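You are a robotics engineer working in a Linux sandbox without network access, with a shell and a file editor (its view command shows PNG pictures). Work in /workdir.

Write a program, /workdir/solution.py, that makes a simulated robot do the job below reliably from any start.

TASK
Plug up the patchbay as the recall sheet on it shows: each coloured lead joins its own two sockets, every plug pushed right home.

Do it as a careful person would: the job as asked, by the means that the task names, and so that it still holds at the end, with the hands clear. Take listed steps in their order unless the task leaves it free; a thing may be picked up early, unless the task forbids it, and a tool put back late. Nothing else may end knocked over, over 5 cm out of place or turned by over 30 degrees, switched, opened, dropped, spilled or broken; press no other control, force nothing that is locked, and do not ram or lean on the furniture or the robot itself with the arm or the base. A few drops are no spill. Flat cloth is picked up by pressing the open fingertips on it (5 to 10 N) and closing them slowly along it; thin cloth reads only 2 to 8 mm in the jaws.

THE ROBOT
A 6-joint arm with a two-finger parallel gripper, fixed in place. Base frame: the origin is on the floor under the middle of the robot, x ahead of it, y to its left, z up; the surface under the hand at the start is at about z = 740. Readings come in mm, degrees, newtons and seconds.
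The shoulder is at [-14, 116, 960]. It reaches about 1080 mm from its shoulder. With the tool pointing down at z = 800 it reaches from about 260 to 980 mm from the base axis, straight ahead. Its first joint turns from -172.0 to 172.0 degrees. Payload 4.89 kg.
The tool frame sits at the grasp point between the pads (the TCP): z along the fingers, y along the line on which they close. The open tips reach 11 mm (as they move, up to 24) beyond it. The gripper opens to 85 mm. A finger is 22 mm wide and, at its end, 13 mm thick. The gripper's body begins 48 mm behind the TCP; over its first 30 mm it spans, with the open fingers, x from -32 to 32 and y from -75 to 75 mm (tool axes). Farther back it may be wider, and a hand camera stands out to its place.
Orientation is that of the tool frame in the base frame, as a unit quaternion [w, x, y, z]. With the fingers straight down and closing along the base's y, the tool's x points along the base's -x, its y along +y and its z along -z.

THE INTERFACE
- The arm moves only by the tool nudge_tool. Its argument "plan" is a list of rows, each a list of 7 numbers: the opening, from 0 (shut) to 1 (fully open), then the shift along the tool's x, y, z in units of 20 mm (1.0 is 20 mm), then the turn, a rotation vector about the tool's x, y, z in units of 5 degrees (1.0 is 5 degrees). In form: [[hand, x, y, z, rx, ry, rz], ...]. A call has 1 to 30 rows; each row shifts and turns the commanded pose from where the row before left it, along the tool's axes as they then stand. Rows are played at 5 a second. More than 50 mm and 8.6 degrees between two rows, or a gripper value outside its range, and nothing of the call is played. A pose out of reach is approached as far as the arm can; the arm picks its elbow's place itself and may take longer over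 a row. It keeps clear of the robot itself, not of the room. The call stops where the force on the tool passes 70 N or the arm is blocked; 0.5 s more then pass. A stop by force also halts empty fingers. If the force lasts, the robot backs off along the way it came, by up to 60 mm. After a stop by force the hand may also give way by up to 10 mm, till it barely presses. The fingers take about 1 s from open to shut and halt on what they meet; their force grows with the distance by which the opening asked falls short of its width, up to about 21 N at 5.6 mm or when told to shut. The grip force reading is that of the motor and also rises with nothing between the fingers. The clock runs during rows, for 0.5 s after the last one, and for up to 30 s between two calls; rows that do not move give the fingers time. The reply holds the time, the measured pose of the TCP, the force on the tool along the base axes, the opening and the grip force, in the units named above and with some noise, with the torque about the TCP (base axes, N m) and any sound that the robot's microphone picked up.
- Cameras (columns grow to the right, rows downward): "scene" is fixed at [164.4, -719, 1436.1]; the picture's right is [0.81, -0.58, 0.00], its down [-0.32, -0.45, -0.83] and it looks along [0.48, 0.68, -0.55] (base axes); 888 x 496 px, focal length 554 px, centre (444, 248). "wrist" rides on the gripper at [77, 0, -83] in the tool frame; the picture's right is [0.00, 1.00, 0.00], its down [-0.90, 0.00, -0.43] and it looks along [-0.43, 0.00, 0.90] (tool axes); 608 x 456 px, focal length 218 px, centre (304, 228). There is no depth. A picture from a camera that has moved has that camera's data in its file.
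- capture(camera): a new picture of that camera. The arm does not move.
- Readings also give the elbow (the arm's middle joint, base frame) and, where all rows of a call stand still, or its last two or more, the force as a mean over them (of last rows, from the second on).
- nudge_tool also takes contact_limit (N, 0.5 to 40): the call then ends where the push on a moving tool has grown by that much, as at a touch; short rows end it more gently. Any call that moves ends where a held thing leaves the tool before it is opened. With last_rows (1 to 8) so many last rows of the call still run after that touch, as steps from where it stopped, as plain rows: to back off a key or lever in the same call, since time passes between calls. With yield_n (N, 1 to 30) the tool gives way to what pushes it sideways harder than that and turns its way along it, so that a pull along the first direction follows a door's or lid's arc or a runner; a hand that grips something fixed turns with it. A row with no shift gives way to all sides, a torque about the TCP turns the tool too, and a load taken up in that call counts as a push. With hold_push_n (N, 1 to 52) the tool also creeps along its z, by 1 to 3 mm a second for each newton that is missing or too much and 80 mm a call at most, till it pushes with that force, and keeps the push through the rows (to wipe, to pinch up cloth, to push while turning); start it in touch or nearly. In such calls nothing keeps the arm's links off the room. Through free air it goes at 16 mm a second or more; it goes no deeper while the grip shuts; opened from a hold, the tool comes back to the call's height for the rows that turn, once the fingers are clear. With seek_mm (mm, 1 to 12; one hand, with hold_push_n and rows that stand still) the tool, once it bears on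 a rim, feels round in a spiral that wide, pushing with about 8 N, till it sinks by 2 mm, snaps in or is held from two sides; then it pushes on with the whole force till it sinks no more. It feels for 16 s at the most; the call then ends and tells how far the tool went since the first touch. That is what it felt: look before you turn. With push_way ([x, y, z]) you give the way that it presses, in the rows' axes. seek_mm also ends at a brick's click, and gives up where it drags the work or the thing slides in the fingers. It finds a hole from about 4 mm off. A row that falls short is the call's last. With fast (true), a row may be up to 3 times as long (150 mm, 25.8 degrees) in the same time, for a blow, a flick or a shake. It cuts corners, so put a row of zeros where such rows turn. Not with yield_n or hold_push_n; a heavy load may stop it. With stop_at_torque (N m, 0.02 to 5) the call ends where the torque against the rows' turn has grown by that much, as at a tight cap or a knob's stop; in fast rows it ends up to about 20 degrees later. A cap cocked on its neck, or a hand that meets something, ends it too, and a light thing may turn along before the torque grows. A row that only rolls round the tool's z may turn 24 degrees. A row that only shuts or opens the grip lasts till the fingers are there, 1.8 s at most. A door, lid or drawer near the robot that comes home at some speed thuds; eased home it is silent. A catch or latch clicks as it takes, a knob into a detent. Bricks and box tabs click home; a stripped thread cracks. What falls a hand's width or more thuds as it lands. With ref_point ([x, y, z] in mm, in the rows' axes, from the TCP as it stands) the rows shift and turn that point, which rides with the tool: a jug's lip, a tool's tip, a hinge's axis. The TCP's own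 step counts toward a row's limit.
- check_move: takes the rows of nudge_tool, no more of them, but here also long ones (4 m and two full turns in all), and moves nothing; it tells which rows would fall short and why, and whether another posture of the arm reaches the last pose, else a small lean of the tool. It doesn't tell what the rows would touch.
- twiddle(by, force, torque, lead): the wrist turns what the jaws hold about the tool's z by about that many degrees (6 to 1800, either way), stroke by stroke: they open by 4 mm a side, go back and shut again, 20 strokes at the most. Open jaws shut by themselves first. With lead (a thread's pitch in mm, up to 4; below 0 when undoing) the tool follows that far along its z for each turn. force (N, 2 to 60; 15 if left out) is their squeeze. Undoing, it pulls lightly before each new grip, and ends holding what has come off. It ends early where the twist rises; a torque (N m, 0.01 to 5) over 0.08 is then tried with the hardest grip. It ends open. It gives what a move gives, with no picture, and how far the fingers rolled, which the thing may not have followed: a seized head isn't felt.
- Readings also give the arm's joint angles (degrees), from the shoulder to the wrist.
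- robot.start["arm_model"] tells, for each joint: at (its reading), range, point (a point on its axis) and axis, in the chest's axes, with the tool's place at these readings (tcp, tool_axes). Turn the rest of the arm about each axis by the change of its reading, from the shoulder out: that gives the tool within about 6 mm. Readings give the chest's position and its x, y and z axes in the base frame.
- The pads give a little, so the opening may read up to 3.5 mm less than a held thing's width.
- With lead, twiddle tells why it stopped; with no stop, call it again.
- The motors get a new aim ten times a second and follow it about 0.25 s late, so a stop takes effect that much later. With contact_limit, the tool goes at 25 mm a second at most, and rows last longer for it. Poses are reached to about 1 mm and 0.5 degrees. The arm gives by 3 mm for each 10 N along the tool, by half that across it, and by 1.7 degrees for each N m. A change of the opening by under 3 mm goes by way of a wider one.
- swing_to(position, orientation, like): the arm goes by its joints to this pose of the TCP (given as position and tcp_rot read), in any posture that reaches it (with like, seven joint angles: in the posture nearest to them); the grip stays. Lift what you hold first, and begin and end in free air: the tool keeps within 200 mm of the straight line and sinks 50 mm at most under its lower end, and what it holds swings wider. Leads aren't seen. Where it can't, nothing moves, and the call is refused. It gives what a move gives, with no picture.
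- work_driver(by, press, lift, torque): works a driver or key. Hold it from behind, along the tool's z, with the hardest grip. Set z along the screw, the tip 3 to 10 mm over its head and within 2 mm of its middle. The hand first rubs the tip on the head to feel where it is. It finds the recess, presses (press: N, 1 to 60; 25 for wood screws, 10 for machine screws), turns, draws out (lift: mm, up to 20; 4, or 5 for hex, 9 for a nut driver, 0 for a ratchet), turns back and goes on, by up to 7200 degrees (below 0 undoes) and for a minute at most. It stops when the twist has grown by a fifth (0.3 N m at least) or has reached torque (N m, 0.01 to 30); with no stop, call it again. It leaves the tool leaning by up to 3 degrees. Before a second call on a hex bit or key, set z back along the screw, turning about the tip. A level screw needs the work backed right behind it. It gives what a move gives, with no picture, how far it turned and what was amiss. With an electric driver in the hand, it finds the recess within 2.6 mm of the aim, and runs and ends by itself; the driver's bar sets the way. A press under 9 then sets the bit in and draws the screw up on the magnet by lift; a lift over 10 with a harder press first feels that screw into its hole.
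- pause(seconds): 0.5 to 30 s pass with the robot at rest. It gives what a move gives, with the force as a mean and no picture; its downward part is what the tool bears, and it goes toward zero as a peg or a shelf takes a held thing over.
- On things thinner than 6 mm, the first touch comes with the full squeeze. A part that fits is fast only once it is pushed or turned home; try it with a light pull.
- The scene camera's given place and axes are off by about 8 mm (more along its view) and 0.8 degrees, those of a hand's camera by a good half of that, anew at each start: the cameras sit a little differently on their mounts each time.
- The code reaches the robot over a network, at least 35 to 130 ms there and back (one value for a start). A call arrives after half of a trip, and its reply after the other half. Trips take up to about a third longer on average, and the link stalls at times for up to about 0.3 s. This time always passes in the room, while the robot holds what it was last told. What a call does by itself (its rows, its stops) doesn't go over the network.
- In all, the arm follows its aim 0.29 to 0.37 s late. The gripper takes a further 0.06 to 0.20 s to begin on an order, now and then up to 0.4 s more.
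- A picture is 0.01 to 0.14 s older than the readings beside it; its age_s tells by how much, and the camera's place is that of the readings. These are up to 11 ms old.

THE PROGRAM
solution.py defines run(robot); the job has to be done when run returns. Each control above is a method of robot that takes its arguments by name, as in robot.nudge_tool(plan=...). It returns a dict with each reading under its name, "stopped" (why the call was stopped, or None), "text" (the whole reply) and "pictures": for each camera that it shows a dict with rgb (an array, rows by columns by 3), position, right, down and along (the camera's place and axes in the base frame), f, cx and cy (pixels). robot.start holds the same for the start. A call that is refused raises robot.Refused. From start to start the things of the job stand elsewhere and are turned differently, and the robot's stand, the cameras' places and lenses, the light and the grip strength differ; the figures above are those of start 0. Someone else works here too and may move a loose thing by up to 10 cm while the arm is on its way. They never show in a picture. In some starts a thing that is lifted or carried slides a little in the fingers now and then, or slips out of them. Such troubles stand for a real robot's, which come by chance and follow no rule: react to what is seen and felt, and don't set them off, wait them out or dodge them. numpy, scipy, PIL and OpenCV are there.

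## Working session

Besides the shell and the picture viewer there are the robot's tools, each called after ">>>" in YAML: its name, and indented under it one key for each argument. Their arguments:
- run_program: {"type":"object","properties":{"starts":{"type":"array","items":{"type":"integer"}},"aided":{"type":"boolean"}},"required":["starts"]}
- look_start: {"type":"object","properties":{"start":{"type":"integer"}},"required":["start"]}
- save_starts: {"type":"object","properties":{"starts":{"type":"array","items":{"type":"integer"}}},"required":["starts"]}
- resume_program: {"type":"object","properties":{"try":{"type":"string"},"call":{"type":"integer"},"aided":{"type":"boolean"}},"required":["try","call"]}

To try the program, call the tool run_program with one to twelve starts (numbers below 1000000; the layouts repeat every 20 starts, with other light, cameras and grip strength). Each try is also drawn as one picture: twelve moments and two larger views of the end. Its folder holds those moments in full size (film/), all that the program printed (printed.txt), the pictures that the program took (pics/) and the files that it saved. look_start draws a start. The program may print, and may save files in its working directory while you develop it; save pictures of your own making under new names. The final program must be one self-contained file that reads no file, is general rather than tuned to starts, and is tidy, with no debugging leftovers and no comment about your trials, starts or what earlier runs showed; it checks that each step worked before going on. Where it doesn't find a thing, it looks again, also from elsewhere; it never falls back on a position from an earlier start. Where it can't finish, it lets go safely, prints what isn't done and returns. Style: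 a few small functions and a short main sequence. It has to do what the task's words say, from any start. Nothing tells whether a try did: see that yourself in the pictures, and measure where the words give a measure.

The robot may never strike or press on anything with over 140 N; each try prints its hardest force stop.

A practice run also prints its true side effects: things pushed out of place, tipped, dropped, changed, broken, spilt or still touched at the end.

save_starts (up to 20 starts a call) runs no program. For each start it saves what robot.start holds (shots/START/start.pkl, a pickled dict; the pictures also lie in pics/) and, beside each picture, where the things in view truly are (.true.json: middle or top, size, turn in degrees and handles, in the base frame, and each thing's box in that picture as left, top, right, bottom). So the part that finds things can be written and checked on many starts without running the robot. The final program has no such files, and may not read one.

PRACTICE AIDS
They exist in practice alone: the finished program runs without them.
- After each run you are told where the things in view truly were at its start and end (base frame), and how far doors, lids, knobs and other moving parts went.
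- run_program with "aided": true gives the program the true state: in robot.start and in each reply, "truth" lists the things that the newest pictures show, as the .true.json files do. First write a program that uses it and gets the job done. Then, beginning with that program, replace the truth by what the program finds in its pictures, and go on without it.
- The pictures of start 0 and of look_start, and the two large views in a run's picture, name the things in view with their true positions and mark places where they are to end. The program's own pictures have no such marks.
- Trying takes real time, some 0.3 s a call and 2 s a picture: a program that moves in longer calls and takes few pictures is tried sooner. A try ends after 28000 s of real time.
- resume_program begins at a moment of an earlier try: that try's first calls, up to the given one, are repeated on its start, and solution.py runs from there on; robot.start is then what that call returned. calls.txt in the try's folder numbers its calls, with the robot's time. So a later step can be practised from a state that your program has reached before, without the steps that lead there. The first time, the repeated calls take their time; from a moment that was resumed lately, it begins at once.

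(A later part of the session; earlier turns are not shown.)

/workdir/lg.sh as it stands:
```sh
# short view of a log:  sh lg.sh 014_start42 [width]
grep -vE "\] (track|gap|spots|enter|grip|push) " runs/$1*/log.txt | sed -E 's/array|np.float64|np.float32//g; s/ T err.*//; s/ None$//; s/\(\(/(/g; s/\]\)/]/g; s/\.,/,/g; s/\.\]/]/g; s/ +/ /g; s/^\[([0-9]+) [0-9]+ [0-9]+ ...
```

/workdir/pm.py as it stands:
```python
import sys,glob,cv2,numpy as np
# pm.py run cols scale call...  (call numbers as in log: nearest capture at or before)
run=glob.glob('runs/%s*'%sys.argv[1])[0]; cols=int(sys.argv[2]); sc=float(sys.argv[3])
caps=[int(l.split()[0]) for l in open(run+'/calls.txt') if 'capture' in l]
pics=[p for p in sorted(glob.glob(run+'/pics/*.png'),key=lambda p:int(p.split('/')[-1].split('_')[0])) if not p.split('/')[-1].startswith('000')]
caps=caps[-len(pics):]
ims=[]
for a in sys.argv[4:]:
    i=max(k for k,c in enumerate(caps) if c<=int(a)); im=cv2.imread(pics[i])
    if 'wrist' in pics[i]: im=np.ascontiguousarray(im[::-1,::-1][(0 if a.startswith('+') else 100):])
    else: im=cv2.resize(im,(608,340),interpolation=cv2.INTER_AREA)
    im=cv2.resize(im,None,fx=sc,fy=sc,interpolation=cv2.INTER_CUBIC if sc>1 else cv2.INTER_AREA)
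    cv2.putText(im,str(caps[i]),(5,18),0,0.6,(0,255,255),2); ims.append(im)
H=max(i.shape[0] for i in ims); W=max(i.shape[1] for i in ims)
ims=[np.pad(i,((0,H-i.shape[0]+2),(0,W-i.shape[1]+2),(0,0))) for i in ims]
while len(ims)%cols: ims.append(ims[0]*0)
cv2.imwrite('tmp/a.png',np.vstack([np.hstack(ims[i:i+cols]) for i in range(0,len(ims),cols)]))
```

>>> run_program:
  starts: [300,301,302,303,304,305,306,307,308,309]

```text
start 300: the program ran to its end; ended at 795 s after 397 calls; force stops 0; side effects: none; picture: runs/029_start300/film.png
truly, at the start (base frame, mm): green patch lead middle [644.0, 296.0, 743.0]; green jack plug middle [772.0, 334.0, 747.0], turned -84.0 degrees; green jack plug middle [792.0, 292.0, 747.0], turned -84.0 degrees; red patch lead middle [574.0, 190.0, 743.0]; red jack plug middle [719.0, 222.0, 747.0], turned -86.0 degrees; red jack plug middle [706.0, 177.0, 747.0], turned -86.0 degrees; white patch lead middle [580.0, 95.0, 743.0]; white jack plug middle [713.0, 99.0, 747.0], turned -98.0 degrees; white jack plug middle [723.0, 53.0, 747.0], turned -98.0 degrees; yellow patch lead middle [587.0, 8.0, 743.0]; yellow jack plug middle [735.0, 8.0, 747.0], turned -98.0 degrees; yellow jack plug middle [713.0, -34.0, 747.0], turned -98.0 degrees; blue patch lead middle [573.0, -93.0, 743.0]; blue jack plug middle [706.0, -96.0, 747.0], turned -101.0 degrees; blue jack plug middle [713.0, -142.0, 747.0], turned -101.0 degrees; pink patch lead middle [593.0, -206.0, 743.0]
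truly, at the end (base frame, mm): green patch lead middle [676.0, 117.0, 802.0]; green jack plug middle [807.0, 99.0, 852.0], turned -89.0 degrees; green jack plug middle [807.0, 124.0, 802.0], turned -89.0 degrees; red patch lead middle [676.0, 86.0, 799.0]; red jack plug middle [806.0, 150.0, 852.0], turned -89.0 degrees; red jack plug middle [808.0, 21.0, 802.0], turned -89.0 degrees; white patch lead middle [674.0, 53.0, 811.0]; white jack plug middle [808.0, 47.0, 852.0], turned -89.0 degrees; white jack plug middle [808.0, 72.0, 802.0], turned -89.0 degrees; yellow patch lead middle [681.0, -43.0, 789.0]; yellow jack plug middle [809.0, -6.0, 852.0], turned -89.0 degrees; yellow jack plug middle [811.0, -83.0, 802.0], turned -89.0 degrees; blue patch lead middle [691.0, -122.0, 798.0]; blue jack plug middle [812.0, -187.0, 802.0], turned -89.0 degrees; blue jack plug middle [810.0, -58.0, 852.0], turned -89.0 degrees; pink patch lead middle [681.0, -85.0, 793.0]
plugged 16 tries {4: ['missed', 'home'], 14: ['pulled', 'home']}
Every lead is plugged as the sheet shows.

start 301: the program ran to its end; ended at 1061 s after 527 calls; force stops 0; side effects: none; picture: runs/029_start301/film.png
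truly, at the start (base frame, mm): green patch lead middle [534.0, 254.0, 745.0]; green jack plug middle [664.0, 288.0, 747.0], turned -82.0 degrees; green jack plug middle [680.0, 253.0, 747.0], turned -83.0 degrees; red patch lead middle [512.0, 193.0, 745.0]; red jack plug middle [654.0, 176.0, 747.0], turned -109.0 degrees; red jack plug middle [640.0, 139.0, 747.0], turned -103.0 degrees; white patch lead middle [484.0, 24.0, 743.0]; white jack plug middle [612.0, 62.0, 747.0], turned -83.0 degrees; white jack plug middle [632.0, 20.0, 747.0], turned -83.0 degrees; yellow patch lead middle [490.0, -51.0, 743.0]; yellow jack plug middle [638.0, -43.0, 747.0], turned -95.0 degrees; yellow jack plug middle [619.0, -86.0, 747.0], turned -95.0 degrees; blue patch lead middle [481.0, -164.0, 743.0]; blue jack plug middle [611.0, -136.0, 747.0], turned -88.0 degrees; blue jack plug middle [628.0, -179.0, 747.0], turned -88.0 degrees; pink patch lead middle [444.0, -295.0, 744.0]
truly, at the end (base frame, mm): green patch lead middle [565.0, 53.0, 805.0]; green jack plug middle [698.0, 34.0, 852.0], turned -92.0 degrees; green jack plug middle [698.0, 60.0, 802.0], turned -91.0 degrees; red patch lead middle [564.0, 29.0, 810.0]; red jack plug middle [696.0, -44.0, 802.0], turned 89.0 degrees; red jack plug middle [699.0, 86.0, 852.0], turned 89.0 degrees; white patch lead middle [568.0, 3.0, 788.0]; white jack plug middle [697.0, 8.0, 802.0], turned -91.0 degrees; white jack plug middle [697.0, -18.0, 852.0], turned -91.0 degrees; yellow patch lead middle [565.0, -101.0, 789.0]; yellow jack plug middle [696.0, -70.0, 852.0], turned -91.0 degrees; yellow jack plug middle [694.0, -148.0, 802.0], turned -91.0 degrees; blue patch lead middle [566.0, -181.0, 807.0]; blue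 jack plug middle [694.0, -122.0, 852.0], turned -90.0 degrees; blue jack plug middle [692.0, -252.0, 802.0], turned 89.0 degrees; pink patch lead middle [567.0, -142.0, 788.0]
plugged 16 tries {4: ['missed', 'pulled', 'pulled', 'pulled', 'home'], 9: ['missed', 'home'], 10: ['missed', 'missed', 'pulled', 'home'], 14: ['pulled', 'home']}
Every lead is plugged as the sheet shows.

start 302: the program ran to its end; ended at 916 s after 423 calls; force stops 0; side effects: none; picture: runs/029_start302/film.png
truly, at the start (base frame, mm): green patch lead middle [452.0, 204.0, 743.0]; green jack plug middle [577.0, 250.0, 747.0], turned -80.0 degrees; green jack plug middle [601.0, 209.0, 747.0], turned -80.0 degrees; red patch lead middle [387.0, 123.0, 743.0]; red jack plug middle [534.0, 142.0, 747.0], turned -91.0 degrees; red jack plug middle [518.0, 98.0, 747.0], turned -91.0 degrees; white patch lead middle [369.0, 48.0, 743.0]; white jack plug middle [505.0, 59.0, 747.0], turned -90.0 degrees; white jack plug middle [509.0, 31.0, 747.0], turned -86.0 degrees; yellow patch lead middle [432.0, -66.0, 745.0]; yellow jack plug middle [579.0, -64.0, 747.0], turned 93.0 degrees; yellow jack plug middle [551.0, -109.0, 749.0], turned 64.0 degrees; blue patch lead middle [418.0, -137.0, 743.0]; blue jack plug middle [551.0, -134.0, 747.0], turned -99.0 degrees; blue jack plug middle [561.0, -180.0, 747.0], turned -99.0 degrees; pink patch lead middle [398.0, -225.0, 743.0]
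truly, at the end (base frame, mm): green patch lead middle [555.0, 79.0, 809.0]; green jack plug middle [680.0, 32.0, 852.0], turned -98.0 degrees; green jack plug middle [684.0, 58.0, 802.0], turned -97.0 degrees; red patch lead middle [558.0, 48.0, 806.0]; red jack plug middle [671.0, -45.0, 802.0], turned -98.0 degrees; red jack plug middle [687.0, 83.0, 852.0], turned -96.0 degrees; white patch lead middle [553.0, 29.0, 800.0]; white jack plug middle [674.0, -19.0, 852.0], turned -98.0 degrees; white jack plug middle [677.0, 6.0, 802.0], turned -97.0 degrees; yellow patch lead middle [538.0, -77.0, 812.0]; yellow jack plug middle [657.0, -148.0, 802.0], turned 82.0 degrees; yellow jack plug middle [667.0, -71.0, 852.0], turned 83.0 degrees; blue patch lead middle [533.0, -169.0, 798.0]; blue jack plug middle [644.0, -252.0, 802.0], turned -98.0 degrees; blue jack plug middle [661.0, -123.0, 852.0], turned -97.0 degrees; pink patch lead middle [546.0, -88.0, 803.0]
plugged 16 tries {5: ['missed', 'pulled', 'home'], 14: ['pulled', 'home']}
Every lead is plugged as the sheet shows.

start 303: the program ran to its end; ended at 785 s after 373 calls; force stops 0; side effects: none; picture: runs/029_start303/film.png
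truly, at the start (base frame, mm): green patch lead middle [505.0, 226.0, 743.0]; green jack plug middle [635.0, 198.0, 747.0], turned -112.0 degrees; green jack plug middle [634.0, 151.0, 747.0], turned -112.0 degrees; red patch lead middle [407.0, 42.0, 743.0]; red jack plug middle [552.0, 71.0, 747.0], turned -87.0 degrees; red jack plug middle [539.0, 26.0, 747.0], turned -87.0 degrees; white patch lead middle [449.0, -36.0, 743.0]; white jack plug middle [582.0, -37.0, 747.0], turned -100.0 degrees; white jack plug middle [589.0, -83.0, 747.0], turned -100.0 degrees; yellow patch lead middle [392.0, -223.0, 743.0]; yellow jack plug middle [516.0, -139.0, 747.0], turned -63.0 degrees; yellow jack plug middle [513.0, -175.0, 747.0], turned -58.0 degrees; blue patch lead middle [445.0, -324.0, 747.0]; blue jack plug middle [569.0, -278.0, 747.0], turned 116.0 degrees; blue jack plug middle [585.0, -317.0, 749.0], turned 85.0 degrees; pink patch lead middle [413.0, -338.0, 743.0]
truly, at the end (base frame, mm): green patch lead middle [526.0, -63.0, 811.0]; green jack plug middle [660.0, -71.0, 852.0], turned -90.0 degrees; green jack plug middle [660.0, -45.0, 802.0], turned -90.0 degrees; red patch lead middle [532.0, -76.0, 790.0]; red jack plug middle [660.0, -19.0, 852.0], turned -90.0 degrees; red jack plug middle [660.0, -149.0, 802.0], turned -90.0 degrees; white patch lead middle [526.0, -115.0, 810.0]; white jack plug middle [660.0, -123.0, 852.0], turned -91.0 degrees; white jack plug middle [660.0, -97.0, 802.0], turned -90.0 degrees; yellow patch lead middle [530.0, -210.0, 789.0]; yellow jack plug middle [660.0, -175.0, 852.0], turned -90.0 degrees; yellow jack plug middle [659.0, -253.0, 802.0], turned -90.0 degrees; blue patch lead middle [539.0,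 -289.0, 798.0]; blue jack plug middle [659.0, -357.0, 802.0], turned -91.0 degrees; blue jack plug middle [660.0, -227.0, 852.0], turned -90.0 degrees; pink patch lead middle [529.0, -253.0, 794.0]
plugged 16 tries {14: ['pulled', 'home']}
Every lead is plugged as the sheet shows.

start 304: the program ran to its end; ended at 864 s after 420 calls; force stops 0; side effects: none; picture: runs/029_start304/film.png
truly, at the start (base frame, mm): green patch lead middle [712.0, 128.0, 743.0]; green jack plug middle [823.0, 201.0, 747.0], turned -66.0 degrees; green jack plug middle [856.0, 167.0, 747.0], turned -66.0 degrees; red patch lead middle [615.0, 32.0, 743.0]; red jack plug middle [749.0, 95.0, 747.0], turned -70.0 degrees; red jack plug middle [744.0, 56.0, 747.0], turned -71.0 degrees; white patch lead middle [668.0, -34.0, 743.0]; white jack plug middle [795.0, 5.0, 747.0], turned -83.0 degrees; white jack plug middle [816.0, -37.0, 747.0], turned -83.0 degrees; yellow patch lead middle [612.0, -155.0, 744.0]; yellow jack plug middle [745.0, -87.0, 747.0], turned -71.0 degrees; yellow jack plug middle [742.0, -134.0, 747.0], turned -72.0 degrees; blue patch lead middle [630.0, -195.0, 745.0]; blue jack plug middle [762.0, -182.0, 747.0], turned -91.0 degrees; blue jack plug middle [775.0, -220.0, 747.0], turned -92.0 degrees; pink patch lead middle [655.0, -299.0, 743.0]
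truly, at the end (base frame, mm): green patch lead middle [735.0, -13.0, 802.0]; green jack plug middle [866.0, -33.0, 852.0], turned -89.0 degrees; green jack plug middle [865.0, -7.0, 802.0], turned -88.0 degrees; red patch lead middle [734.0, -47.0, 799.0]; red jack plug middle [865.0, 19.0, 852.0], turned -88.0 degrees; red jack plug middle [866.0, -111.0, 802.0], turned -89.0 degrees; white patch lead middle [733.0, -81.0, 811.0]; white jack plug middle [867.0, -85.0, 852.0], turned -89.0 degrees; white jack plug middle [867.0, -59.0, 802.0], turned -88.0 degrees; yellow patch lead middle [742.0, -162.0, 803.0]; yellow jack plug middle [871.0, -215.0, 802.0], turned -89.0 degrees; yellow jack plug middle [869.0, -137.0, 852.0], turned -88.0 degrees; blue patch lead middle [750.0, -258.0, 801.0]; blue jack plug middle [873.0, -319.0, 802.0], turned -89.0 degrees; blue jack plug middle [870.0, -189.0, 852.0], turned -88.0 degrees; pink patch lead middle [740.0, -220.0, 796.0]
plugged 16 tries {12: ['pulled', 'home'], 14: ['pulled', 'home']}
Every lead is plugged as the sheet shows.

start 305: the program ran to its end; ended at 753 s after 353 calls; force stops 0; side effects: none; picture: runs/029_start305/film.png
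truly, at the start (base frame, mm): green patch lead middle [651.0, 100.0, 743.0]; green jack plug middle [757.0, 173.0, 747.0], turned -57.0 degrees; green jack plug middle [794.0, 145.0, 747.0], turned -57.0 degrees; red patch lead middle [517.0, 15.0, 743.0]; red jack plug middle [658.0, 61.0, 747.0], turned -80.0 degrees; red jack plug middle [650.0, 15.0, 747.0], turned -80.0 degrees; white patch lead middle [533.0, -72.0, 743.0]; white jack plug middle [663.0, -46.0, 747.0], turned -89.0 degrees; white jack plug middle [680.0, -90.0, 747.0], turned -89.0 degrees; yellow patch lead middle [543.0, -199.0, 743.0]; yellow jack plug middle [685.0, -154.0, 747.0], turned -80.0 degrees; yellow jack plug middle [676.0, -200.0, 747.0], turned -80.0 degrees; blue patch lead middle [530.0, -277.0, 743.0]; blue jack plug middle [662.0, -255.0, 747.0], turned -90.0 degrees; blue jack plug middle [677.0, -299.0, 747.0], turned -90.0 degrees; pink patch lead middle [505.0, -372.0, 745.0]
truly, at the end (base frame, mm): green patch lead middle [626.0, 6.0, 789.0]; green jack plug middle [755.0, 3.0, 802.0], turned -91.0 degrees; green jack plug middle [754.0, -23.0, 852.0], turned -91.0 degrees; red patch lead middle [632.0, -18.0, 807.0]; red jack plug middle [752.0, -100.0, 802.0], turned -92.0 degrees; red jack plug middle [756.0, 29.0, 852.0], turned -91.0 degrees; white patch lead middle [627.0, -35.0, 802.0]; white jack plug middle [753.0, -74.0, 852.0], turned -92.0 degrees; white jack plug middle [754.0, -49.0, 802.0], turned -91.0 degrees; yellow patch lead middle [622.0, -158.0, 788.0]; yellow jack plug middle [752.0, -127.0, 852.0], turned -92.0 degrees; yellow jack plug middle [750.0, -205.0, 802.0], turned -92.0 degrees; blue patch lead middle [631.0, -222.0, 806.0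]; blue jack plug middle [750.0, -179.0, 852.0], turned -91.0 degrees; blue jack plug middle [747.0, -308.0, 802.0], turned -92.0 degrees; pink patch lead middle [624.0, -197.0, 787.0]
plugged 16 tries {}
Every lead is plugged as the sheet shows.

start 306: the program ran to its end; ended at 2650 s after 1484 calls; force stops 0; side effects: none; picture: runs/029_start306/film.png
truly, at the start (base frame, mm): green patch lead middle [522.0, 305.0, 743.0]; green jack plug middle [655.0, 312.0, 747.0], turned -97.0 degrees; green jack plug middle [666.0, 267.0, 747.0], turned -97.0 degrees; red patch lead middle [487.0, 161.0, 743.0]; red jack plug middle [635.0, 158.0, 747.0], turned -99.0 degrees; red jack plug middle [613.0, 117.0, 747.0], turned -99.0 degrees; white patch lead middle [424.0, 6.0, 743.0]; white jack plug middle [549.0, 51.0, 747.0], turned -80.0 degrees; white jack plug middle [573.0, 10.0, 747.0], turned -80.0 degrees; yellow patch lead middle [433.0, -93.0, 743.0]; yellow jack plug middle [577.0, -55.0, 747.0], turned -83.0 degrees; yellow jack plug middle [566.0, -101.0, 747.0], turned -83.0 degrees; blue patch lead middle [444.0, -162.0, 743.0]; blue jack plug middle [576.0, -148.0, 747.0], turned -94.0 degrees; blue jack plug middle [589.0, -193.0, 747.0], turned -94.0 degrees; pink patch lead middle [448.0, -237.0, 743.0]
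truly, at the end (base frame, mm): green patch lead middle [617.0, 111.0, 788.0]; green jack plug middle [747.0, 107.0, 802.0], turned -99.0 degrees; green jack plug middle [743.0, 81.0, 852.0], turned -99.0 degrees; red patch lead middle [620.0, 98.0, 809.0]; red jack plug middle [731.0, 4.0, 802.0], turned -99.0 degrees; red jack plug middle [751.0, 133.0, 852.0], turned -98.0 degrees; white patch lead middle [613.0, 81.0, 804.0]; white jack plug middle [735.0, 30.0, 852.0], turned -99.0 degrees; white jack plug middle [739.0, 56.0, 802.0], turned -99.0 degrees; yellow patch lead middle [605.0, -26.0, 791.0]; yellow jack plug middle [727.0, -22.0, 852.0], turned -98.0 degrees; yellow jack plug middle [715.0, -98.0, 802.0], turned -99.0 degrees; blue patch lead middle [583.0, -106.0, 796.0]; blue jack plug middle [719.0, -73.0, 852.0], turned -99.0 degrees; blue jack plug middle [699.0, -201.0, 802.0], turned -99.0 degrees; pink patch lead middle [594.0, -70.0, 791.0]
plugged 14 tries {6: ['pulled', 'pulled', 'pulled', 'pulled', 'pulled', 'pulled', 'pulled', 'pulled', 'pulled', 'pulled', 'pulled', 'pulled'], 15: ['pulled', 'pulled', 'pulled', 'pulled', 'pulled', 'pulled', 'pulled', 'pulled', 'pulled', 'pulled', 'missed', 'pulled']}
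plugged 14 tries {6: ['pulled', 'pulled', 'pulled', 'pulled', 'pulled', 'pulled', 'pulled', 'pulled', 'pulled', 'pulled', 'pulled', 'pulled'], 15: ['pulled', 'pulled', 'pulled', 'pulled', 'pulled', 'pulled', 'pulled', 'pulled', 'pulled', 'pulled', 'pulled', 'pulled']}
plugged 14 tries {6: ['pulled', 'pulled', 'pulled', 'pulled', 'pulled', 'pulled', 'pulled', 'pulled', 'pulled', 'pulled', 'pulled', 'pulled'], 15: ['pulled', 'pulled', 'pulled', 'pulled', 'pulled', 'pulled', 'pulled', 'pulled', 'pulled', 'pulled', 'pulled', 'pulled']}
Not plugged right home: orange

start 307: the program ran to its end; ended at 810 s after 383 calls; force stops 0; side effects: none; picture: runs/029_start307/film.png
truly, at the start (base frame, mm): green patch lead middle [566.0, 95.0, 746.0]; green jack plug middle [671.0, 171.0, 747.0], turned -67.0 degrees; green jack plug middle [708.0, 142.0, 747.0], turned -62.0 degrees; red patch lead middle [545.0, 70.0, 744.0]; red jack plug middle [693.0, 79.0, 747.0], turned -96.0 degrees; red jack plug middle [673.0, 30.0, 747.0], turned -97.0 degrees; white patch lead middle [505.0, -68.0, 743.0]; white jack plug middle [638.0, -55.0, 747.0], turned -94.0 degrees; white jack plug middle [650.0, -100.0, 747.0], turned -94.0 degrees; yellow patch lead middle [507.0, -134.0, 743.0]; yellow jack plug middle [654.0, -149.0, 747.0], turned -104.0 degrees; yellow jack plug middle [628.0, -187.0, 747.0], turned -104.0 degrees; blue patch lead middle [514.0, -219.0, 743.0]; blue jack plug middle [644.0, -243.0, 747.0], turned -110.0 degrees; blue jack plug middle [644.0, -290.0, 747.0], turned -110.0 degrees; pink patch lead middle [532.0, -372.0, 743.0]
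truly, at the end (base frame, mm): green patch lead middle [633.0, 9.0, 802.0]; green jack plug middle [763.0, -16.0, 852.0], turned -92.0 degrees; green jack plug middle [764.0, 10.0, 802.0], turned -91.0 degrees; red patch lead middle [632.0, -16.0, 805.0]; red jack plug middle [761.0, -94.0, 802.0], turned 88.0 degrees; red jack plug middle [765.0, 36.0, 852.0], turned 88.0 degrees; white patch lead middle [628.0, -55.0, 810.0]; white jack plug middle [762.0, -68.0, 852.0], turned -92.0 degrees; white jack plug middle [763.0, -42.0, 802.0], turned -91.0 degrees; yellow patch lead middle [630.0, -151.0, 789.0]; yellow jack plug middle [760.0, -120.0, 852.0], turned -92.0 degrees; yellow jack plug middle [758.0, -198.0, 802.0], turned -92.0 degrees; blue patch lead middle [640.0, -215.0, 806.0]; blue jack plug middle [759.0, -172.0, 852.0], turned -91.0 degrees; blue jack plug middle [755.0, -301.0, 802.0], turned -92.0 degrees; pink patch lead middle [632.0, -191.0, 787.0]
plugged 16 tries {10: ['pulled', 'home']}
Every lead is plugged as the sheet shows.

start 308: the program ran to its end; ended at 958 s after 452 calls; force stops 0; side effects: none; picture: runs/029_start308/film.png
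truly, at the start (base frame, mm): green patch lead middle [668.0, 276.0, 743.0]; green jack plug middle [777.0, 351.0, 747.0], turned -65.0 degrees; green jack plug middle [810.0, 318.0, 747.0], turned -65.0 degrees; red patch lead middle [602.0, 132.0, 744.0]; red jack plug middle [733.0, 200.0, 747.0], turned -70.0 degrees; red jack plug middle [732.0, 160.0, 747.0], turned -69.0 degrees; white patch lead middle [618.0, 102.0, 746.0]; white jack plug middle [747.0, 90.0, 747.0], turned -104.0 degrees; white jack plug middle [759.0, 57.0, 747.0], turned -101.0 degrees; yellow patch lead middle [594.0, 26.0, 743.0]; yellow jack plug middle [741.0, 10.0, 747.0], turned -105.0 degrees; yellow jack plug middle [714.0, -29.0, 747.0], turned -105.0 degrees; blue patch lead middle [585.0, -110.0, 743.0]; blue jack plug middle [714.0, -79.0, 747.0], turned -86.0 degrees; blue jack plug middle [733.0, -122.0, 747.0], turned -86.0 degrees; pink patch lead middle [585.0, -154.0, 747.0]
truly, at the end (base frame, mm): green patch lead middle [731.0, 111.0, 802.0]; green jack plug middle [860.0, 84.0, 852.0], turned -96.0 degrees; green jack plug middle [863.0, 110.0, 802.0], turned -95.0 degrees; red patch lead middle [732.0, 96.0, 817.0]; red jack plug middle [852.0, 7.0, 802.0], turned -96.0 degrees; red jack plug middle [865.0, 136.0, 852.0], turned 82.0 degrees; white patch lead middle [726.0, 64.0, 805.0]; white jack plug middle [855.0, 33.0, 852.0], turned -96.0 degrees; white jack plug middle [858.0, 58.0, 802.0], turned -95.0 degrees; yellow patch lead middle [718.0, -41.0, 789.0]; yellow jack plug middle [850.0, -19.0, 852.0], turned -96.0 degrees; yellow jack plug middle [842.0, -97.0, 802.0], turned -96.0 degrees; blue patch lead middle [718.0, -109.0, 813.0]; blue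 jack plug middle [845.0, -71.0, 852.0], turned 85.0 degrees; blue jack plug middle [832.0, -200.0, 802.0], turned 84.0 degrees; pink patch lead middle [721.0, -94.0, 799.0]
plugged 16 tries {2: ['not in', 'home'], 14: ['pulled', 'home'], 15: ['made room', 'home']}
Every lead is plugged as the sheet shows.

start 309: the program ran to its end; ended at 819 s after 399 calls; force stops 0; side effects: none; picture: runs/029_start309/film.png
truly, at the start (base frame, mm): green patch lead middle [407.0, 282.0, 743.0]; green jack plug middle [540.0, 289.0, 747.0], turned -97.0 degrees; green jack plug middle [551.0, 243.0, 747.0], turned -97.0 degrees; red patch lead middle [431.0, 172.0, 743.0]; red jack plug middle [579.0, 190.0, 747.0], turned -91.0 degrees; red jack plug middle [562.0, 147.0, 747.0], turned -91.0 degrees; white patch lead middle [427.0, 100.0, 743.0]; white jack plug middle [560.0, 113.0, 747.0], turned -94.0 degrees; white jack plug middle [572.0, 68.0, 747.0], turned -94.0 degrees; yellow patch lead middle [393.0, 36.0, 743.0]; yellow jack plug middle [538.0, 3.0, 747.0], turned -111.0 degrees; yellow jack plug middle [507.0, -33.0, 747.0], turned -111.0 degrees; blue patch lead middle [427.0, -89.0, 743.0]; blue jack plug middle [560.0, -89.0, 747.0], turned -100.0 degrees; blue jack plug middle [568.0, -135.0, 747.0], turned -100.0 degrees; pink patch lead middle [396.0, -201.0, 743.0]
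truly, at the end (base frame, mm): green patch lead middle [508.0, 28.0, 789.0]; green jack plug middle [634.0, 58.0, 802.0], turned -83.0 degrees; green jack plug middle [638.0, 33.0, 852.0], turned -83.0 degrees; red patch lead middle [510.0, 9.0, 793.0]; red jack plug middle [631.0, 84.0, 852.0], turned -83.0 degrees; red jack plug middle [647.0, -45.0, 802.0], turned -83.0 degrees; white patch lead middle [509.0, -27.0, 811.0]; white jack plug middle [644.0, -19.0, 852.0], turned -84.0 degrees; white jack plug middle [641.0, 7.0, 802.0], turned -83.0 degrees; yellow patch lead middle [524.0, -111.0, 798.0]; yellow jack plug middle [659.0, -148.0, 802.0], turned 97.0 degrees; yellow jack plug middle [650.0, -71.0, 852.0], turned 97.0 degrees; blue patch lead middle [543.0, -206.0, 804.0]; blue jack plug middle [671.0, -251.0, 802.0], turned -84.0 degrees; blue jack plug middle [656.0, -122.0, 852.0], turned -83.0 degrees; pink patch lead middle [533.0, -165.0, 788.0]
plugged 16 tries {12: ['pulled', 'home'], 14: ['pulled', 'home']}
Every lead is plugged as the sheet shows.
```

```bash
cd /workdir; sh lg.sh 029_start306 170 | grep -n "" | sed -n '3p' ; sh lg.sh 029_start306 150 | awk '/== orange/{f=1} f' | head -60; grep places runs/029_start306/log.txt
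```

```text
3:16 places {'red': ([-146, 180], 'orange': ([ -98, -312], 'yellow': ([-164, -44], 'green': ([-133, 336], 'blue': ([-149, -110], 'purple': ([-104, -404], 'pink': ([-123, -2
309 == orange 15 38.00 []
313 search (-98, -312) [([ 18, -307, 7], -76, 0.68, (inf)), ([ -15, -314, 45], -100, 0.57, (inf))]
317 pulled [-256.8 -306. 221.9] 21.50 [-0.1 0.9 0.6]
325 == orange 15 38.00 ['pulled']
329 search (18, -307) [([ 16, -307, 7], -76, 0.66, (inf)), ([ -16, -192, 45], 100, 0.55, (inf))]
333 pulled [-253.6 -308. 222.3] 21.50 [-0.6 0.2 -0.5]
341 == orange 15 38.00 ['pulled', 'pulled']
345 search (16, -307) [([ 17, -308, 7], -76, 0.69, (inf)), ([ 2, -312, 7], -92, 0.66, (inf))]
349 pulled [-253.9 -308.8 224.8] 21.50 [ 0. -0.3 0. ]
357 == orange 15 38.00 ['pulled', 'pulled', 'pulled']
361 search (17, -308) [([ 17, -306, 7], -76, 0.67, (inf)), ([ 2, -312, 7], -92, 0.66, (inf))]
365 pulled [-257.3 -307.5 224.6] 21.50 [ 0.5 -0.1 -0.1]
373 == orange 15 38.00 ['pulled', 'pulled', 'pulled', 'pulled']
377 search (17, -306) [([ 16, -307, 7], -76, 0.66, (inf)), ([ -12, -245, 45], -92, 0.59, (inf))]
381 pulled [-255. -307.3 222.9] 21.50 [ 0.1 -0.3 0.6]
389 == orange 15 38.00 ['pulled', 'pulled', 'pulled', 'pulled', 'pulled']
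393 search (16, -307) [([ 3, -312, 7], -92, 0.69, (inf)), ([ 18, -308, 7], -76, 0.65, (inf))]
397 pulled [-254.7 -312.6 222. ] 21.50 [-0.4 -0.3 0.4]
405 == orange 15 38.00 ['pulled', 'pulled', 'pulled', 'pulled', 'pulled', 'pulled']
409 search (3, -312) [([ 18, -308, 7], -76, 0.65, (inf)), ([ -12, -234, 45], -92, 0.57, (inf))]
413 pulled [-255.5 -304.2 224.5] 21.50 [0.1 0. 0. ]
421 == orange 15 38.00 ['pulled', 'pulled', 'pulled', 'pulled', 'pulled', 'pulled', 'pulled']
425 search (18, -308) [([ 17, -307, 7], -76, 0.71, (inf)), ([ -12, -237, 45], -92, 0.61, (inf))]
429 pulled [-255.4 -308.4 224.9] 21.50 [-0.4 0.3 -0.3]
437 == orange 15 38.00 ['pulled', 'pulled', 'pulled', 'pulled', 'pulled', 'pulled', 'pulled', 'pulled']
441 search (17, -307) [([ 18, -307, 7], -76, 0.7, (inf)), ([ 3, -311, 7], -92, 0.66, (inf))]
445 pulled [-255.4 -306.1 227.8] 21.50 [ 0. 0.4 -0.7]
453 == orange 15 38.00 ['pulled', 'pulled', 'pulled', 'pulled', 'pulled', 'pulled', 'pulled', 'pulled', 'pulled']
457 search (18, -307) [([ 17, -306, 7], -76, 0.67, (inf)), ([ -13, -237, 45], -92, 0.59, (inf))]
461 pulled [-255.3 -306. 224.8] 21.50 [-0.9 0. 0.6]
469 == orange 15 38.00 ['pulled', 'pulled', 'pulled', 'pulled', 'pulled', 'pulled', 'pulled', 'pulled', 'pulled', 'pulled']
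473 search (17, -306) [([ 17, -307, 7], -76, 0.69, (inf)), ([ -16, -272, 45], 100, 0.55, (66.0))]
475 fit ([ 0.8, -274. , 6.6], ([ 84.5, -18.4], (0.6060606060606061))
483 == orange 15 38.00 ['pulled', 'pulled', 'pulled', 'pulled', 'pulled', 'pulled', 'pulled', 'pulled', 'pulled', 'pulled', 'missed']
487 search (-16, -272) [([ 18, -307, 7], -76, 0.67, (inf)), ([ 3, -313, 7], -92, 0.66, (inf))]
491 pulled [-254.8 -304.2 221.5] 27.70 [ 0.4 -0.4 -0.7]
499 == orange 6 0.00 []
503 search (18, -307) [([ 17, -307, 7], -76, 0.66, (inf)), ([ -13, -234, 45], -92, 0.64, (inf))]
507 pulled [-253.2 -305.3 227.1] 27.70 [-1.2 0.2 -0.6]
515 == orange 6 0.00 ['pulled']
519 search (17, -307) [([ 17, -307, 7], -76, 0.7, (inf)), ([ -13, -245, 45], -92, 0.67, (inf))]
523 pulled [-252. -305.3 222.4] 27.70 [ 0.3 -0.4 0.3]
531 == orange 6 0.00 ['pulled', 'pulled']
535 search (17, -307) [([ -13, -240, 45], -92, 0.59, (inf))]
539 pulled [-254.6 -241.9 227.5] 27.70 [ 0.8 0. -0.1]
547 == orange 6 0.00 ['pulled', 'pulled', 'pulled']
551 search (-13, -240) [([ 17, -308, 7], -76, 0.66, (inf)), ([ -13, -239, 45], -92, 0.58, (inf))]
555 pulled [-256.1 -306.9 225.3] 27.70 [0.5 0. 0.7]
563 == orange 6 0.00 ['pulled', 'pulled', 'pulled', 'pulled']
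567 search (17, -308) [([ 16, -307, 7], -76, 0.66, (inf)), ([ -12, -235, 45], -92, 0.6, (inf))]
571 pulled [-255.4 -305.9 221.6] 27.70 [0.1 1.2 1.1]
579 == orange 6 0.00 ['pulled', 'pulled', 'pulled', 'pulled', 'pulled']
583 search (16, -307) [([ 4, -311, 7], -100, 0.66, (inf))]
587 pulled [-253.2 -312.7 227.1] 27.70 [0.6 0.6 0.7]
595 == orange 6 0.00 ['pulled', 'pulled', 'pulled', 'pulled', 'pulled', 'pulled']
599 search (4, -311) [([ 18, -307, 7], -76, 0.69, (inf)), ([ -13, -240, 45], -92, 0.68, (inf))]
603 pulled [-256.9 -305.8 227.2] 27.70 [ 0.4 -0.3 0.4]
611 == orange 6 0.00 ['pulled', 'pulled', 'pulled', 'pulled', 'pulled', 'pulled', 'pulled']
615 search (18, -307) [([ 16, -307, 7], -76, 0.67, (inf)), ([ -13, -247, 45], -92, 0.64, (inf))]
619 pulled [-254.1 -309.1 224.8] 27.70 [ 0.3 0.3 -0.2]
[16 24 81] places {'red': array([-146.,  180.]), 'orange': array([ -98., -312.]), 'yellow': array([-164.,  -44.]), 'green': array([-133.,  336.]), 'blue': array([-149., -110.]), 'purple': array([-104., -404.]), 'pink': array([-123., -222.]), 'white': array([-191.,   62.])}
```

View /workdir/runs/029_start306/film.png

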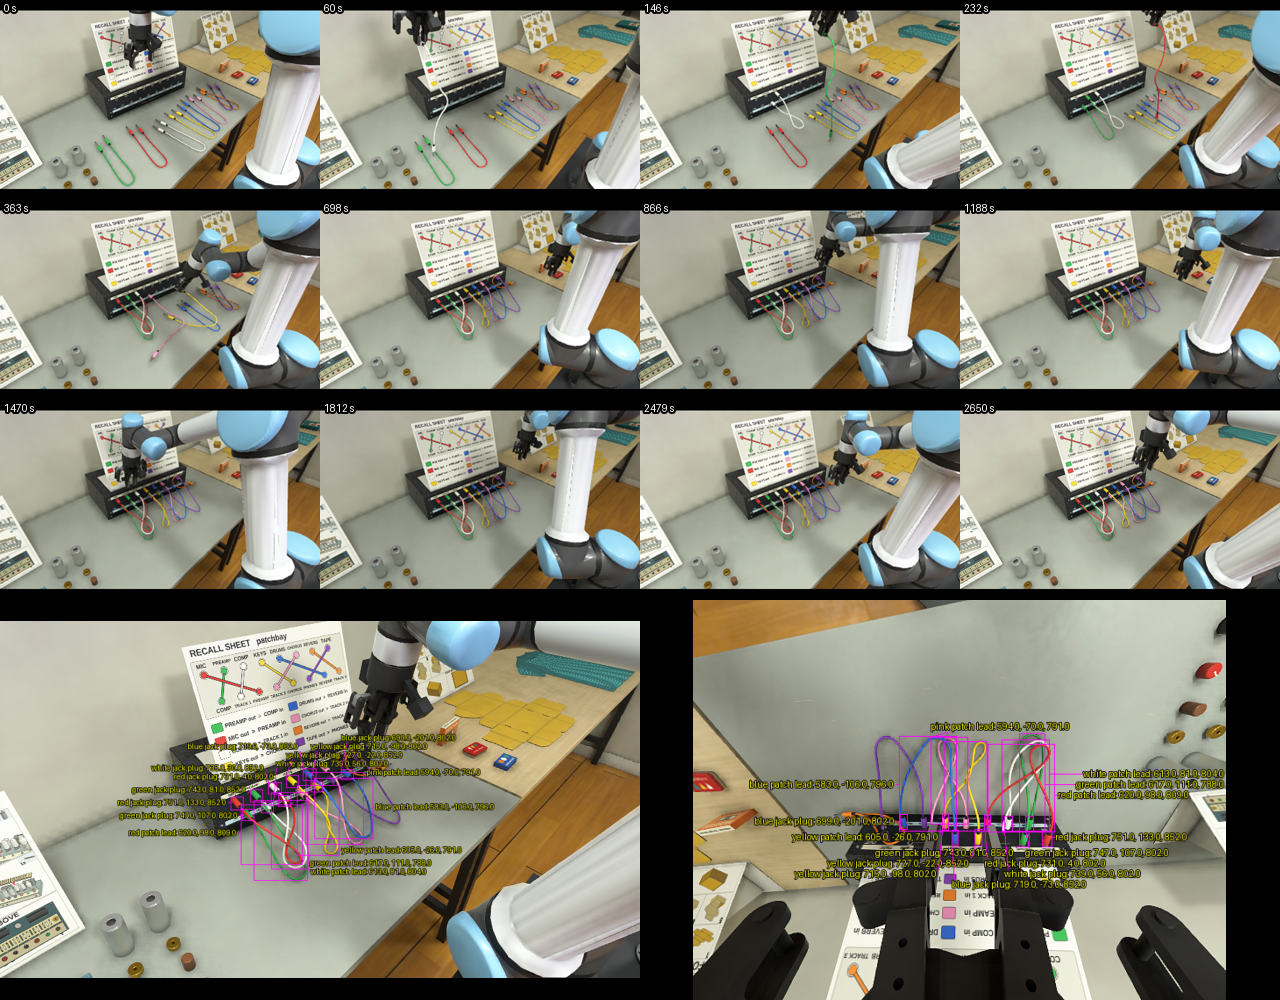

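```bash
cd /workdir; sh lg.sh 029_start306 150 | awk '/== orange/{exit} /== (purple|blue)/{f=1} f' | head -40; python3 pm.py 029_start306 2 1.25 14 $(sh lg.sh 029_start306 | grep -m1 "== purple" | awk '{print $1+4}') 313 475
```

```text
228 == purple 13 38.00 []
232 search (-104, -404) [([ -86, -388, 7], -36, 0.99, (3.0)), ([-119, -421, 7], -36, 0.99, (4.0))]
234 fit ([ -85.6, -388.2, 7. ], ([-34.3, 0.6], (1.0))
236 down [ 1.1 1. -0.3] [0.9 0.8 0.2] 18.00
238 shut 13.90 [ 4.7 -0. -20.2 -0. -0.3] [-0.3 0.5 -0.7]
249 == blue 14 0.00 []
253 search (-149, -110) [([-149, -110, 7], -4, 0.98, (302.0)), ([-128, -153, 7], -4, 0.97, (7.0))]
255 fit ([-128.7, -152.5, 7.2], ([-3.7, -0.3], (0.9848484848484849))
257 down [ 0.3 0.4 -0.8] [ 0. -0.1 2.2] 18.00
259 shut 14.30 [ 5. -0. -19.8 0. 0.2] [1. 1. 0.7]
273 == blue 4 0.00 []
275 search (-300, 7) [([-286, 6, 7], 92, 0.97, (4.0))]
277 fit ([-287. , 5.3, 6.9], ([93.5, -1.1], (1.0))
279 down [ 0.4 -0.4 -0.7] [-0.1 0.1 0.1] 18.00
281 shut 13.60 [ 5.2 0. -20.9 -0. 0.2] [ 1.2 -0.3 -0.2]
290 == purple 7 0.00 []
292 search (-220, -241) [([-200, -253, 7], -84, 0.96, (6.0))]
294 fit ([-201.2, -253. , 7.6], ([-83.2, -0.3], (1.0))
296 down [-0.3 -0.2 -1.2] [-0.7 -0.3 0.6] 18.00
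298 shut 14.00 [ 4.9 0. -20.5 -0. -0.1] [0.2 0.3 0.5]
```

View /workdir/tmp/a.png

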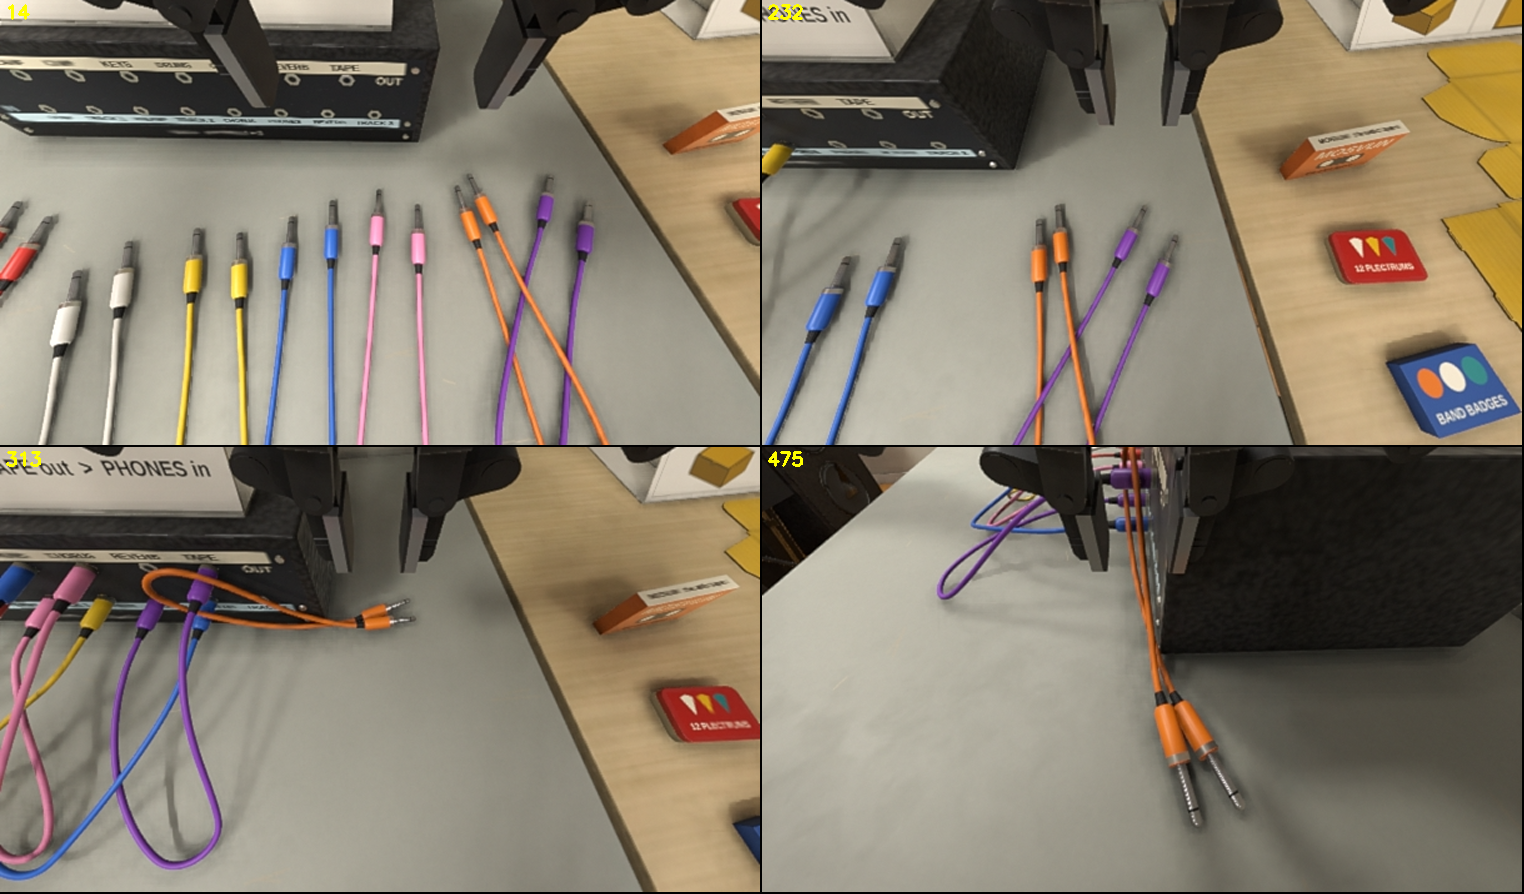

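```bash
cd /workdir; python3 pm.py 029_start306 3 0.85 244 251 275 292 294 303
```

```text
(no output)
```

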